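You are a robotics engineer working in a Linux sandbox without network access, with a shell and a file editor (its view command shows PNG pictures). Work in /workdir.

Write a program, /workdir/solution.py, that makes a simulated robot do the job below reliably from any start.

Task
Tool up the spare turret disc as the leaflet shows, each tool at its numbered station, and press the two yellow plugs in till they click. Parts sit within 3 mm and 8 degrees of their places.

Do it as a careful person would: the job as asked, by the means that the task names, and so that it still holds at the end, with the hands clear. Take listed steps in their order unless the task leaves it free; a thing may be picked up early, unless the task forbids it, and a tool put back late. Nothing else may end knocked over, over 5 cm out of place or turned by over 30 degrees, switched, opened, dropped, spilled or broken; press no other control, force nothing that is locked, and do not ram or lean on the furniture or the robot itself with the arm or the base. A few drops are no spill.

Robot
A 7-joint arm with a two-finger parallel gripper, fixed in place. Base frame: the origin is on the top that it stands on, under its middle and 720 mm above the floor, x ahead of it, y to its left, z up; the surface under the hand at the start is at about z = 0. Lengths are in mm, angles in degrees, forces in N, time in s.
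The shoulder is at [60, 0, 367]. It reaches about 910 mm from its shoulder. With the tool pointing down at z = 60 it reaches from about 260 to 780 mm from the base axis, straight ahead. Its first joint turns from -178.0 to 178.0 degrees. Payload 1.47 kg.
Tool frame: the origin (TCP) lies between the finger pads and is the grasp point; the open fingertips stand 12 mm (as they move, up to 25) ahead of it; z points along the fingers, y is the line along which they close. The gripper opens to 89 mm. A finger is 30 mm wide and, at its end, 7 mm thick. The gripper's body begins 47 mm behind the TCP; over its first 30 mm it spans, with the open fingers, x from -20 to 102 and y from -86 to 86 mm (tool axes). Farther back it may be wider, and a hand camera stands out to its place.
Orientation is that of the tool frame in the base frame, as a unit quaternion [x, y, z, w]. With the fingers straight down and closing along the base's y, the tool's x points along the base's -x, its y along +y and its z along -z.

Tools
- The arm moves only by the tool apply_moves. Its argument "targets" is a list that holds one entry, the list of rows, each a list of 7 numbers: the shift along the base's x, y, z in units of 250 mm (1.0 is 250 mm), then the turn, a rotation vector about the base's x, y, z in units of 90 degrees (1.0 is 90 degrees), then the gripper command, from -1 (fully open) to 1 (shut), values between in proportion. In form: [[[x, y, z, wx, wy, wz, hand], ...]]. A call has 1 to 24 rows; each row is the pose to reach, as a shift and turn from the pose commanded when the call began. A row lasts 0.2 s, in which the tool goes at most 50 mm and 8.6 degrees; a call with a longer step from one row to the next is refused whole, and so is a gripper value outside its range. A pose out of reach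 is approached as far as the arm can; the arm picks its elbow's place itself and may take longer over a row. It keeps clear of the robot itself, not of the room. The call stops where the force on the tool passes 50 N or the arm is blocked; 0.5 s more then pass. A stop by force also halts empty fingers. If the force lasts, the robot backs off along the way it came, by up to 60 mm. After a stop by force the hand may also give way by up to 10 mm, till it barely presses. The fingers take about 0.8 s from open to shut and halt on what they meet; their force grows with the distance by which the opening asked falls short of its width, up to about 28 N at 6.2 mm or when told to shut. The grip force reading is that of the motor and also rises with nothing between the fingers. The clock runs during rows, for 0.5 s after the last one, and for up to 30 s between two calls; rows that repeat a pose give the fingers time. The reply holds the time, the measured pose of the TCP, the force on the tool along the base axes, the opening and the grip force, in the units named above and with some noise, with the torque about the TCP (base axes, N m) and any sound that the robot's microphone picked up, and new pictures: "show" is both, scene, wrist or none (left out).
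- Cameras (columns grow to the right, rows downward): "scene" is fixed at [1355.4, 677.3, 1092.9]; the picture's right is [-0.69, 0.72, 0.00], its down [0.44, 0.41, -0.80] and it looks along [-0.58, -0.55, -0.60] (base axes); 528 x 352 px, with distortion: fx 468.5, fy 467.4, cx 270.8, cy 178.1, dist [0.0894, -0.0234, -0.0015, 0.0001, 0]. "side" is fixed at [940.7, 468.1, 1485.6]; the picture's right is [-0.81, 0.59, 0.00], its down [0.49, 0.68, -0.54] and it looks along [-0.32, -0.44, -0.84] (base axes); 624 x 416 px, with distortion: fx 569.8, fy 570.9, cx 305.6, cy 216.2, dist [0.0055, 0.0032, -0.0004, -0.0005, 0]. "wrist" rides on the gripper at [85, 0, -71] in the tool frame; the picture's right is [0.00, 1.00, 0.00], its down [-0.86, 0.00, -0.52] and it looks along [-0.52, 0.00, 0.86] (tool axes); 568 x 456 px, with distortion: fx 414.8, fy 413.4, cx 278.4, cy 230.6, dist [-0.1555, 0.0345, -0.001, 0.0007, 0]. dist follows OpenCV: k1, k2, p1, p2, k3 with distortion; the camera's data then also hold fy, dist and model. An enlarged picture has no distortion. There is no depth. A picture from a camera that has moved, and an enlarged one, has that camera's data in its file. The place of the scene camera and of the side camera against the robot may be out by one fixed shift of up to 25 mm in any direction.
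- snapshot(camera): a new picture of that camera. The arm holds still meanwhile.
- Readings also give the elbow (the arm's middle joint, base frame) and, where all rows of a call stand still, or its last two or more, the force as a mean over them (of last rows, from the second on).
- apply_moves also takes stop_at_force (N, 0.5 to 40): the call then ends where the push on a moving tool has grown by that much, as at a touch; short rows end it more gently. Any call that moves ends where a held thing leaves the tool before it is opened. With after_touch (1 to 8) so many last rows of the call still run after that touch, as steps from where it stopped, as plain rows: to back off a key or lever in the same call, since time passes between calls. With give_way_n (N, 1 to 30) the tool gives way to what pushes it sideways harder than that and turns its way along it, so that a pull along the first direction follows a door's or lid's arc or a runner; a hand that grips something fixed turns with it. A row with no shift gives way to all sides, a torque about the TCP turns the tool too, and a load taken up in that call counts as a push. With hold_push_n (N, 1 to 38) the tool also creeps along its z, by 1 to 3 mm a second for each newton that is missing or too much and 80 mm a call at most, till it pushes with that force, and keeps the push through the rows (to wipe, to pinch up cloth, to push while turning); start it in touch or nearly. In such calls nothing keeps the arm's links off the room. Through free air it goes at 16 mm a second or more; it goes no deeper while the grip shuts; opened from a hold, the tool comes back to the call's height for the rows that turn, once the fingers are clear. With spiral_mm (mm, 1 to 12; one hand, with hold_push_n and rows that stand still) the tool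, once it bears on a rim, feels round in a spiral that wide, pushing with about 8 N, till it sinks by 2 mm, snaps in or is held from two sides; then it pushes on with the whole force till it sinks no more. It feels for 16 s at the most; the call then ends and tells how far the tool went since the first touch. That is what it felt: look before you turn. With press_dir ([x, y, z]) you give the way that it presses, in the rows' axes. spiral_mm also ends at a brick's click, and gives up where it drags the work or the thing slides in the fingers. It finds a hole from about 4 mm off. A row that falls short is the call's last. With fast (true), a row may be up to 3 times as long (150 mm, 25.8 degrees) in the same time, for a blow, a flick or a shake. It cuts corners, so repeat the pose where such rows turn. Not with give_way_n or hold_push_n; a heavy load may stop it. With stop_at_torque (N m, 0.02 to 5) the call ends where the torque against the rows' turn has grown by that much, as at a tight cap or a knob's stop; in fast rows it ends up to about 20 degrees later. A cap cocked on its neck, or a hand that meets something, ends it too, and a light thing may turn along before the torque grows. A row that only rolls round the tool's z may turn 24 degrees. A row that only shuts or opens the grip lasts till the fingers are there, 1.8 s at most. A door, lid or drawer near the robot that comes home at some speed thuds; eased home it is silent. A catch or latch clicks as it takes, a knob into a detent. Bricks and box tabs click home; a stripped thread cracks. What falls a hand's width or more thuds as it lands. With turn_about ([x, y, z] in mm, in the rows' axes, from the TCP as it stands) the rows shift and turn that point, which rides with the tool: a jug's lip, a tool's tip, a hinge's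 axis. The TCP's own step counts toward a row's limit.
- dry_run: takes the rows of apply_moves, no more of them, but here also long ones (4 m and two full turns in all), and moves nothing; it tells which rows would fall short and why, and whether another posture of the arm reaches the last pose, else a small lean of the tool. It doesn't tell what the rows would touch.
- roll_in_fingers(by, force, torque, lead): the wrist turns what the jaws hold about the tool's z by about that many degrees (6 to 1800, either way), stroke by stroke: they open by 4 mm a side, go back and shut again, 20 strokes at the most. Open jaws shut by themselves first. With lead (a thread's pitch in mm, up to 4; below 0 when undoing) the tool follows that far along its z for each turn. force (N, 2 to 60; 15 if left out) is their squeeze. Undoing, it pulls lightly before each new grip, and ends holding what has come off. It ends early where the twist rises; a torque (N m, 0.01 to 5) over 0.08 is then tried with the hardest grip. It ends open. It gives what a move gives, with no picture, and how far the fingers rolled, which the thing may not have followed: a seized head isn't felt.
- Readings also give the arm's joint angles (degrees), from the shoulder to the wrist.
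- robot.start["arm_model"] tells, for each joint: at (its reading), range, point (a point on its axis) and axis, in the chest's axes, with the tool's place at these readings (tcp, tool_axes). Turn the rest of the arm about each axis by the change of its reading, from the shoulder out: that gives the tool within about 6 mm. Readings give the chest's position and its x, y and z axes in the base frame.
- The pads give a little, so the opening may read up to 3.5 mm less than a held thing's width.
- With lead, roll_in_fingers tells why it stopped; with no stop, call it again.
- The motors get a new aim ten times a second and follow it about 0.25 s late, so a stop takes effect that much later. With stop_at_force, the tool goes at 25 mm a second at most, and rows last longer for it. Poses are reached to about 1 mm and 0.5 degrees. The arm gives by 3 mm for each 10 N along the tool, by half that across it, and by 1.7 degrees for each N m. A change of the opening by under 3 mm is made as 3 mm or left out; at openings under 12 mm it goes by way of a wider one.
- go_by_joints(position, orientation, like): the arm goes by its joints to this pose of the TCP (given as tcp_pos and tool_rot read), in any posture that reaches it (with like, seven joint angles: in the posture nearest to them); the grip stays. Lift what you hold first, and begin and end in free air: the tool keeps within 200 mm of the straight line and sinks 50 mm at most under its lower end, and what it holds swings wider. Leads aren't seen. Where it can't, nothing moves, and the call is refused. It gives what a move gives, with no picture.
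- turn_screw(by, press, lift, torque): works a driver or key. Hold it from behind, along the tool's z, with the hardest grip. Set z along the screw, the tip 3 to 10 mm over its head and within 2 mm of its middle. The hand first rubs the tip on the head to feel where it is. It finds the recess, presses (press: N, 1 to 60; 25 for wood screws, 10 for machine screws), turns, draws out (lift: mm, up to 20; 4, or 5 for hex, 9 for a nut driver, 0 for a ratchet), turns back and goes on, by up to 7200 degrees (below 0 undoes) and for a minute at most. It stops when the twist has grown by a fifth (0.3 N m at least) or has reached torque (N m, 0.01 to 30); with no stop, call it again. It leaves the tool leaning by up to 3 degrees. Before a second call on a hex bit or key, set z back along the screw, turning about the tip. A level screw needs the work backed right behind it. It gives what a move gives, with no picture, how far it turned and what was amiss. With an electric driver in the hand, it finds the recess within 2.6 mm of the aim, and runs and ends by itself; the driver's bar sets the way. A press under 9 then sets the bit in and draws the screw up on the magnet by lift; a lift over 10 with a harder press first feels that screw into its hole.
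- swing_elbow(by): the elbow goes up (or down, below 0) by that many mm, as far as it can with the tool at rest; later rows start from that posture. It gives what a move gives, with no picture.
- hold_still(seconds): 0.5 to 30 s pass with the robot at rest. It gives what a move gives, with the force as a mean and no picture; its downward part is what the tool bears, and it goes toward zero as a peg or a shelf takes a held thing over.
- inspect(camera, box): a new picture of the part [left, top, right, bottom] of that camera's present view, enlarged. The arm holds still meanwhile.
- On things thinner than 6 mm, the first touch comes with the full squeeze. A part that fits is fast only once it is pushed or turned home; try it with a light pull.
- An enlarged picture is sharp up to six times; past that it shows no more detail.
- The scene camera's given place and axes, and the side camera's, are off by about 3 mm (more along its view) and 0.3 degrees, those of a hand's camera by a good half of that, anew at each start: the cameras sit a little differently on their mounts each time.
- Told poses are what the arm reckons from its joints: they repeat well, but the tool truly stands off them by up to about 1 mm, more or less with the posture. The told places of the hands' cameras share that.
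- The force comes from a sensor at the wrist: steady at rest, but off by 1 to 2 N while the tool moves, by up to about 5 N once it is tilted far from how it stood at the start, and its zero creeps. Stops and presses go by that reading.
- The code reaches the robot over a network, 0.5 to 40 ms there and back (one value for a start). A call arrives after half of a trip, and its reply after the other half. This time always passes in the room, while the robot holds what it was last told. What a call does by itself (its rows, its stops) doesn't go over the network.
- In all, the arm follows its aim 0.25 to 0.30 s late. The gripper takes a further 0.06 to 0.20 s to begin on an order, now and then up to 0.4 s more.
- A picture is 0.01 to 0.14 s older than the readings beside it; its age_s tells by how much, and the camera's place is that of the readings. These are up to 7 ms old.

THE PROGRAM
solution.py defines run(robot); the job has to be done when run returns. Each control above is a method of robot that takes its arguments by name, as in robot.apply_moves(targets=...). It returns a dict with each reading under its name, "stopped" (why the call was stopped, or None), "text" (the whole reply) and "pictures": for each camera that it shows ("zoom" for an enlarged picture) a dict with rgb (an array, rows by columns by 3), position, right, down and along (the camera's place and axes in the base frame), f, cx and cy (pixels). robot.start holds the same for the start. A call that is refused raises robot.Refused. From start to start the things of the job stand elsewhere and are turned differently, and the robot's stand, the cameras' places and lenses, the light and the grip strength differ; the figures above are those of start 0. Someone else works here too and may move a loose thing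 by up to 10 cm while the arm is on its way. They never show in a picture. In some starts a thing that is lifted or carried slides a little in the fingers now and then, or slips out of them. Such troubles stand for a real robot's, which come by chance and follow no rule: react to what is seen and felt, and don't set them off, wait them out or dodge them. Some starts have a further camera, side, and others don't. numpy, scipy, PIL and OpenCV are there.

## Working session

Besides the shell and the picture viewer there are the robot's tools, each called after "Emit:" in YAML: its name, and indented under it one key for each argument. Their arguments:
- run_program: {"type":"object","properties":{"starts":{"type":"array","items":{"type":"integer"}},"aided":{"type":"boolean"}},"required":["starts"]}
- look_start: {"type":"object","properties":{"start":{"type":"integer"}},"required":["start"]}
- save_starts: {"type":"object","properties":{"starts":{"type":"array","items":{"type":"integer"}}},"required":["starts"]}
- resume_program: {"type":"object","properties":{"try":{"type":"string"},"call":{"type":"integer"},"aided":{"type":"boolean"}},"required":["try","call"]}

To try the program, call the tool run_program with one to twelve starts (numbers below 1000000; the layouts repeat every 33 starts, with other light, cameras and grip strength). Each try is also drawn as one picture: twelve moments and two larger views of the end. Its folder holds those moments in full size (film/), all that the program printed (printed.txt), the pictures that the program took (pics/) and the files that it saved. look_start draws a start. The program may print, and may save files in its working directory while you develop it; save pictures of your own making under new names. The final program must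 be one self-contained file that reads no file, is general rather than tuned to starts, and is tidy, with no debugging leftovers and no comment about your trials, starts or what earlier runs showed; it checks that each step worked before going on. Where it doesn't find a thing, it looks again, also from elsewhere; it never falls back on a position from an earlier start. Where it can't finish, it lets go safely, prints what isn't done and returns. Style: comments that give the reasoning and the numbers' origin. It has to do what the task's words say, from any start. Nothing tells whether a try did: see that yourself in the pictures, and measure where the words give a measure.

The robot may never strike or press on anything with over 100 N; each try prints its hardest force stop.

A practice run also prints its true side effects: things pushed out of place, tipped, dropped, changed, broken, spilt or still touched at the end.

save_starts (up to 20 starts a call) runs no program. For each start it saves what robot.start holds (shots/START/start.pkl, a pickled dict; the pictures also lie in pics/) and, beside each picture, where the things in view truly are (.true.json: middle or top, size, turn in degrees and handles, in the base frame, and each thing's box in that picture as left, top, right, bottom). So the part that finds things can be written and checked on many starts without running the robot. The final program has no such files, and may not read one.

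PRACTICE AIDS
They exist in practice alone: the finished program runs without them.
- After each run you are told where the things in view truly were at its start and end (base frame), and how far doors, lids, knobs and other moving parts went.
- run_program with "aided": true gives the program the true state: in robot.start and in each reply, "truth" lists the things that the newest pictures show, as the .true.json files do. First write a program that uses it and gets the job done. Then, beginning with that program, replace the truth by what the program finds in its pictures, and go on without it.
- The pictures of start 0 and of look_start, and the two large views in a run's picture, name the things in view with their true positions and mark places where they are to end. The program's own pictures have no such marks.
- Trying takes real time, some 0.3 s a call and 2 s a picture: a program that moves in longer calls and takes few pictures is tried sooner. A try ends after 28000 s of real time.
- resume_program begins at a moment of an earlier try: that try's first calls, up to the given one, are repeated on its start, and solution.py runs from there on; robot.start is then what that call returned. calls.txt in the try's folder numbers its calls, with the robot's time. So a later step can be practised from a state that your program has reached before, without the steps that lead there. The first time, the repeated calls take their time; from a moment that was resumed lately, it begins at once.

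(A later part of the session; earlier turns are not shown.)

```bash
cd /workdir && cat > lg.sh <<'E'
#!/bin/bash
# lg.sh run [from to]: the log without routine lines
grep -v " kept \| final \| fixture \| hole \|by way of the table inf\|close .*T0/0 dy0 0$" runs/$1/log.txt | awk -v a=${2:-0} -v b=${3:-99999} '$2>=a && $2<=b' | cut -c1-${W:-165}
E
chmod +x lg.sh; for r in 1 5 13 14; do echo == $r; grep -h " held (" runs/015_start$r/log.txt | awk '{print}' | grep -v "choice 0" | cut -c1-150; grep -h "TROUBLE\|MISSING\|EXTRA\|WRONG\|after False\|left after spiral\|stopped" runs/015_start$r/log.txt | cut -c1-150 | awk '!s[$3 $4 $5 $6 $7]++' | head -30; done
```

```text
== 1
 55   81.0     survey MISSING spot drill [7.0, -236.0, 45.0] T0
 55   81.0     survey EXTRA spot drill [281.2 -520.8 6.8] T89 (3361.73 0.84 0.48)
 55   81.0     survey EXTRA countersink [550.8 -537.8 42.7] T22 (3715.76 0.91 0.32)
 73  129.4 left after spiral 3.66
 74  131.9   .. heard: snap stopped in row 1: the force on the tool changed by as much as was asked; the commanded pose now lies on the row's line, as
116  211.0   .. the tool went since the first touch: [-1.4, 1.1, -28.2] stopped in row 8: it sank and bears again, or is held from two sides; the comm
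116  211.0 left after spiral -1.19
239  436.2 after False 0.87 401.97 brass [300.0, -320.0, 77.0] y16 T0 round [300.0, -320.0, 52.0] y-116 T0
263  485.8 after False 0.87 425.53 round [300.0, -140.0, 52.0] y-176 T0 brass [300.0, -141.0, 77.0] y174 T0
284  533.9 left after spiral 4.79
287  537.4 after False 0.86 409.36 brass [390.0, -231.0, 77.0] y-155 T0 round [390.0, -230.0, 52.0] y-86 T0
291  543.4     close EXTRA spot drill [430.2 -231.4 50.2] T92 (490.57 0.54 0.37)
351  664.8 after False 0.69 235.52 spot d[300.0, -140.0, 96.0] y-94 T0 round [300.0, -140.0, 52.0] y-176 T0 brass [300.0, -140.0, 77.0] y174 T0
== 5
 50   90.8   .. the tool went since the first touch: [0.1, 0.5, -6.5] stopped in row 8: it sank and bears again, or is held from two sides; the comman
 50   90.8 left after spiral 4.98
 54   95.9 after False 0.85 543.74 yellow[411.0, -5.0, 58.0] y-158 T4
 98  189.3 left after spiral 5.19
 99  190.9   .. heard: snap stopped in row 1: the force on the tool changed by as much as was asked; the commanded pose now lies on the row's line, as
120  229.9 left after spiral 5.47
143  273.8 left after spiral 1.40
150  284.1 TROUBLE the hand can't get at the square holder
226  480.6 left after spiral 1.61
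229  484.7 after False 0.72 1409.82 round [346.0, 149.0, 52.0] y-99 T0
253  529.1 after False 0.80 1403.01 round [474.0, 148.0, 52.0] y33 T0
275  592.3 left after spiral 0.34
278  596.2 after False 0.88 1384.89 round [347.0, 21.0, 52.0] y-58 T0
301  637.9 after False 0.83 356.22 round [474.0, 21.0, 52.0] y41 T0 brass [474.0, 20.0, 77.0] y-79 T0
324  678.5 after False 0.85 385.64 brass [346.0, 148.0, 77.0] y-167 T0 round [346.0, 148.0, 52.0] y-99 T0
348  725.9 after False 0.83 404.15 brass [474.0, 148.0, 77.0] y108 T0 round [474.0, 148.0, 52.0] y33 T0
372  774.2 after False 0.82 349.93 round [346.0, 21.0, 52.0] y-58 T0 brass [346.0, 21.0, 77.0] y106 T0
416  876.1 after False 0.85 240.35 brass [346.0, 148.0, 77.0] y-165 T0 spot d[346.0, 148.0, 96.0] y-16 T0 round [346.0, 148.0, 52.0] y-100 T0
440  920.9 after False 0.92 535.83 brass [473.0, 148.0, 77.0] y109 T0 round [474.0, 148.0, 52.0] y33 T0 thread[473.0, 149.0, 107.0] y-42 T0
510 1072.9     close WRONG round holder for square holder [411 315  14] e[3.3 -10.2 12.1] T54/54 dy0 (2724.89 0.72 0.40)
== 13
 73  172.2   .. heard: snap stopped in row 1: the force on the tool changed by as much as was asked; the commanded pose now lies on the row's line, as
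 94  209.8   .. the tool went since the first touch: [0.9, 0.1, -7.0] stopped in row 8: it sank and bears again, or is held from two sides; the comman
 94  209.8 left after spiral 4.54
107  235.1 TROUBLE the fingers did not get hold of the square holder
157  347.5 TROUBLE the hand can't get at the square holder
294  616.5 after False 0.80 402.13 round [300.0, -370.0, 52.0] y-145 T0 brass [299.0, -370.0, 77.0] y143 T0
317  659.0 after False 0.84 344.11 brass [300.0, -190.0, 77.0] y121 T0 round [300.0, -190.0, 52.0] y-24 T0
340  700.7 after False 0.78 358.12 brass [390.0, -280.0, 77.0] y31 T0 round [390.0, -280.0, 52.0] y-105 T0
363  743.7 after False 0.84 390.00 round [210.0, -280.0, 52.0] y165 T0 brass [210.0, -280.0, 77.0] y104 T0
405  825.0 after False 0.79 208.47 spot d[299.0, -190.0, 96.0] y-100 T0 brass [299.0, -190.0, 77.0] y121 T0 round [300.0, -190.0, 52.0] y-24 T0
== 14
 51   94.9   .. the tool went since the first touch: [-0.5, 0.0, -6.8] stopped in row 8: it sank and bears again, or is held from two sides; the comma
 51   94.9 left after spiral 4.27
 52   96.5   .. heard: snap stopped in row 1: the force on the tool changed by as much as was asked; the commanded pose now lies on the row's line, as
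 73  149.5 left after spiral 3.43
 86  177.0   .. stopped in row 4: the held thing left the tool; the commanded pose is now the measured one
 86  177.0 TROUBLE the square holder slipped out of the fingers
110  224.1   .. stops so far: 1, the hardest at 50 N stopped in row 1: the force on the tool passed its limit at 50 N (the readings are from after the
112  225.8 after False 0.90 1930.67 square[270.0, 50.0, 53.0] y180 T0
180  353.1     close MISSING round holder [745.0, 358.0, 32.0] T0
236  479.3   .. heard: thud stops so far: 1, the hardest at 50 N stopped in row 3: the held thing left the tool; the commanded pose is now the measure
236  479.3 TROUBLE the round holder slipped out of the fingers
266  525.8     search MISSING round holder [1019.0, 335.0, 20.0] T90
285  586.3 after False 0.84 352.89 brass [438.0, -14.0, 77.0] y-66 T0 round [438.0, -14.0, 52.0] y15 T0
308  633.1 after False 0.89 396.87 round [311.0, 113.0, 52.0] y-56 T0 brass [312.0, 113.0, 77.0] y-103 T0
332  673.2 after False 0.69 387.89 round [438.0, 113.0, 52.0] y-80 T0 brass [438.0, 113.0, 77.0] y40 T0
374  750.4 after False 0.73 233.32 spot d[311.0, 113.0, 96.0] y-41 T0 round [311.0, 113.0, 52.0] y-56 T0 brass [311.0, 114.0, 77.0] y-103 T0
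384  776.5 TROUBLE the thread tap is no longer where it was
405  816.5 after False 0.88 507.68 round [438.0, 113.0, 52.0] y-80 T0 brass [438.0, 113.0, 77.0] y40 T0 thread[438.0, 113.0, 107.0] y-41 T0
```

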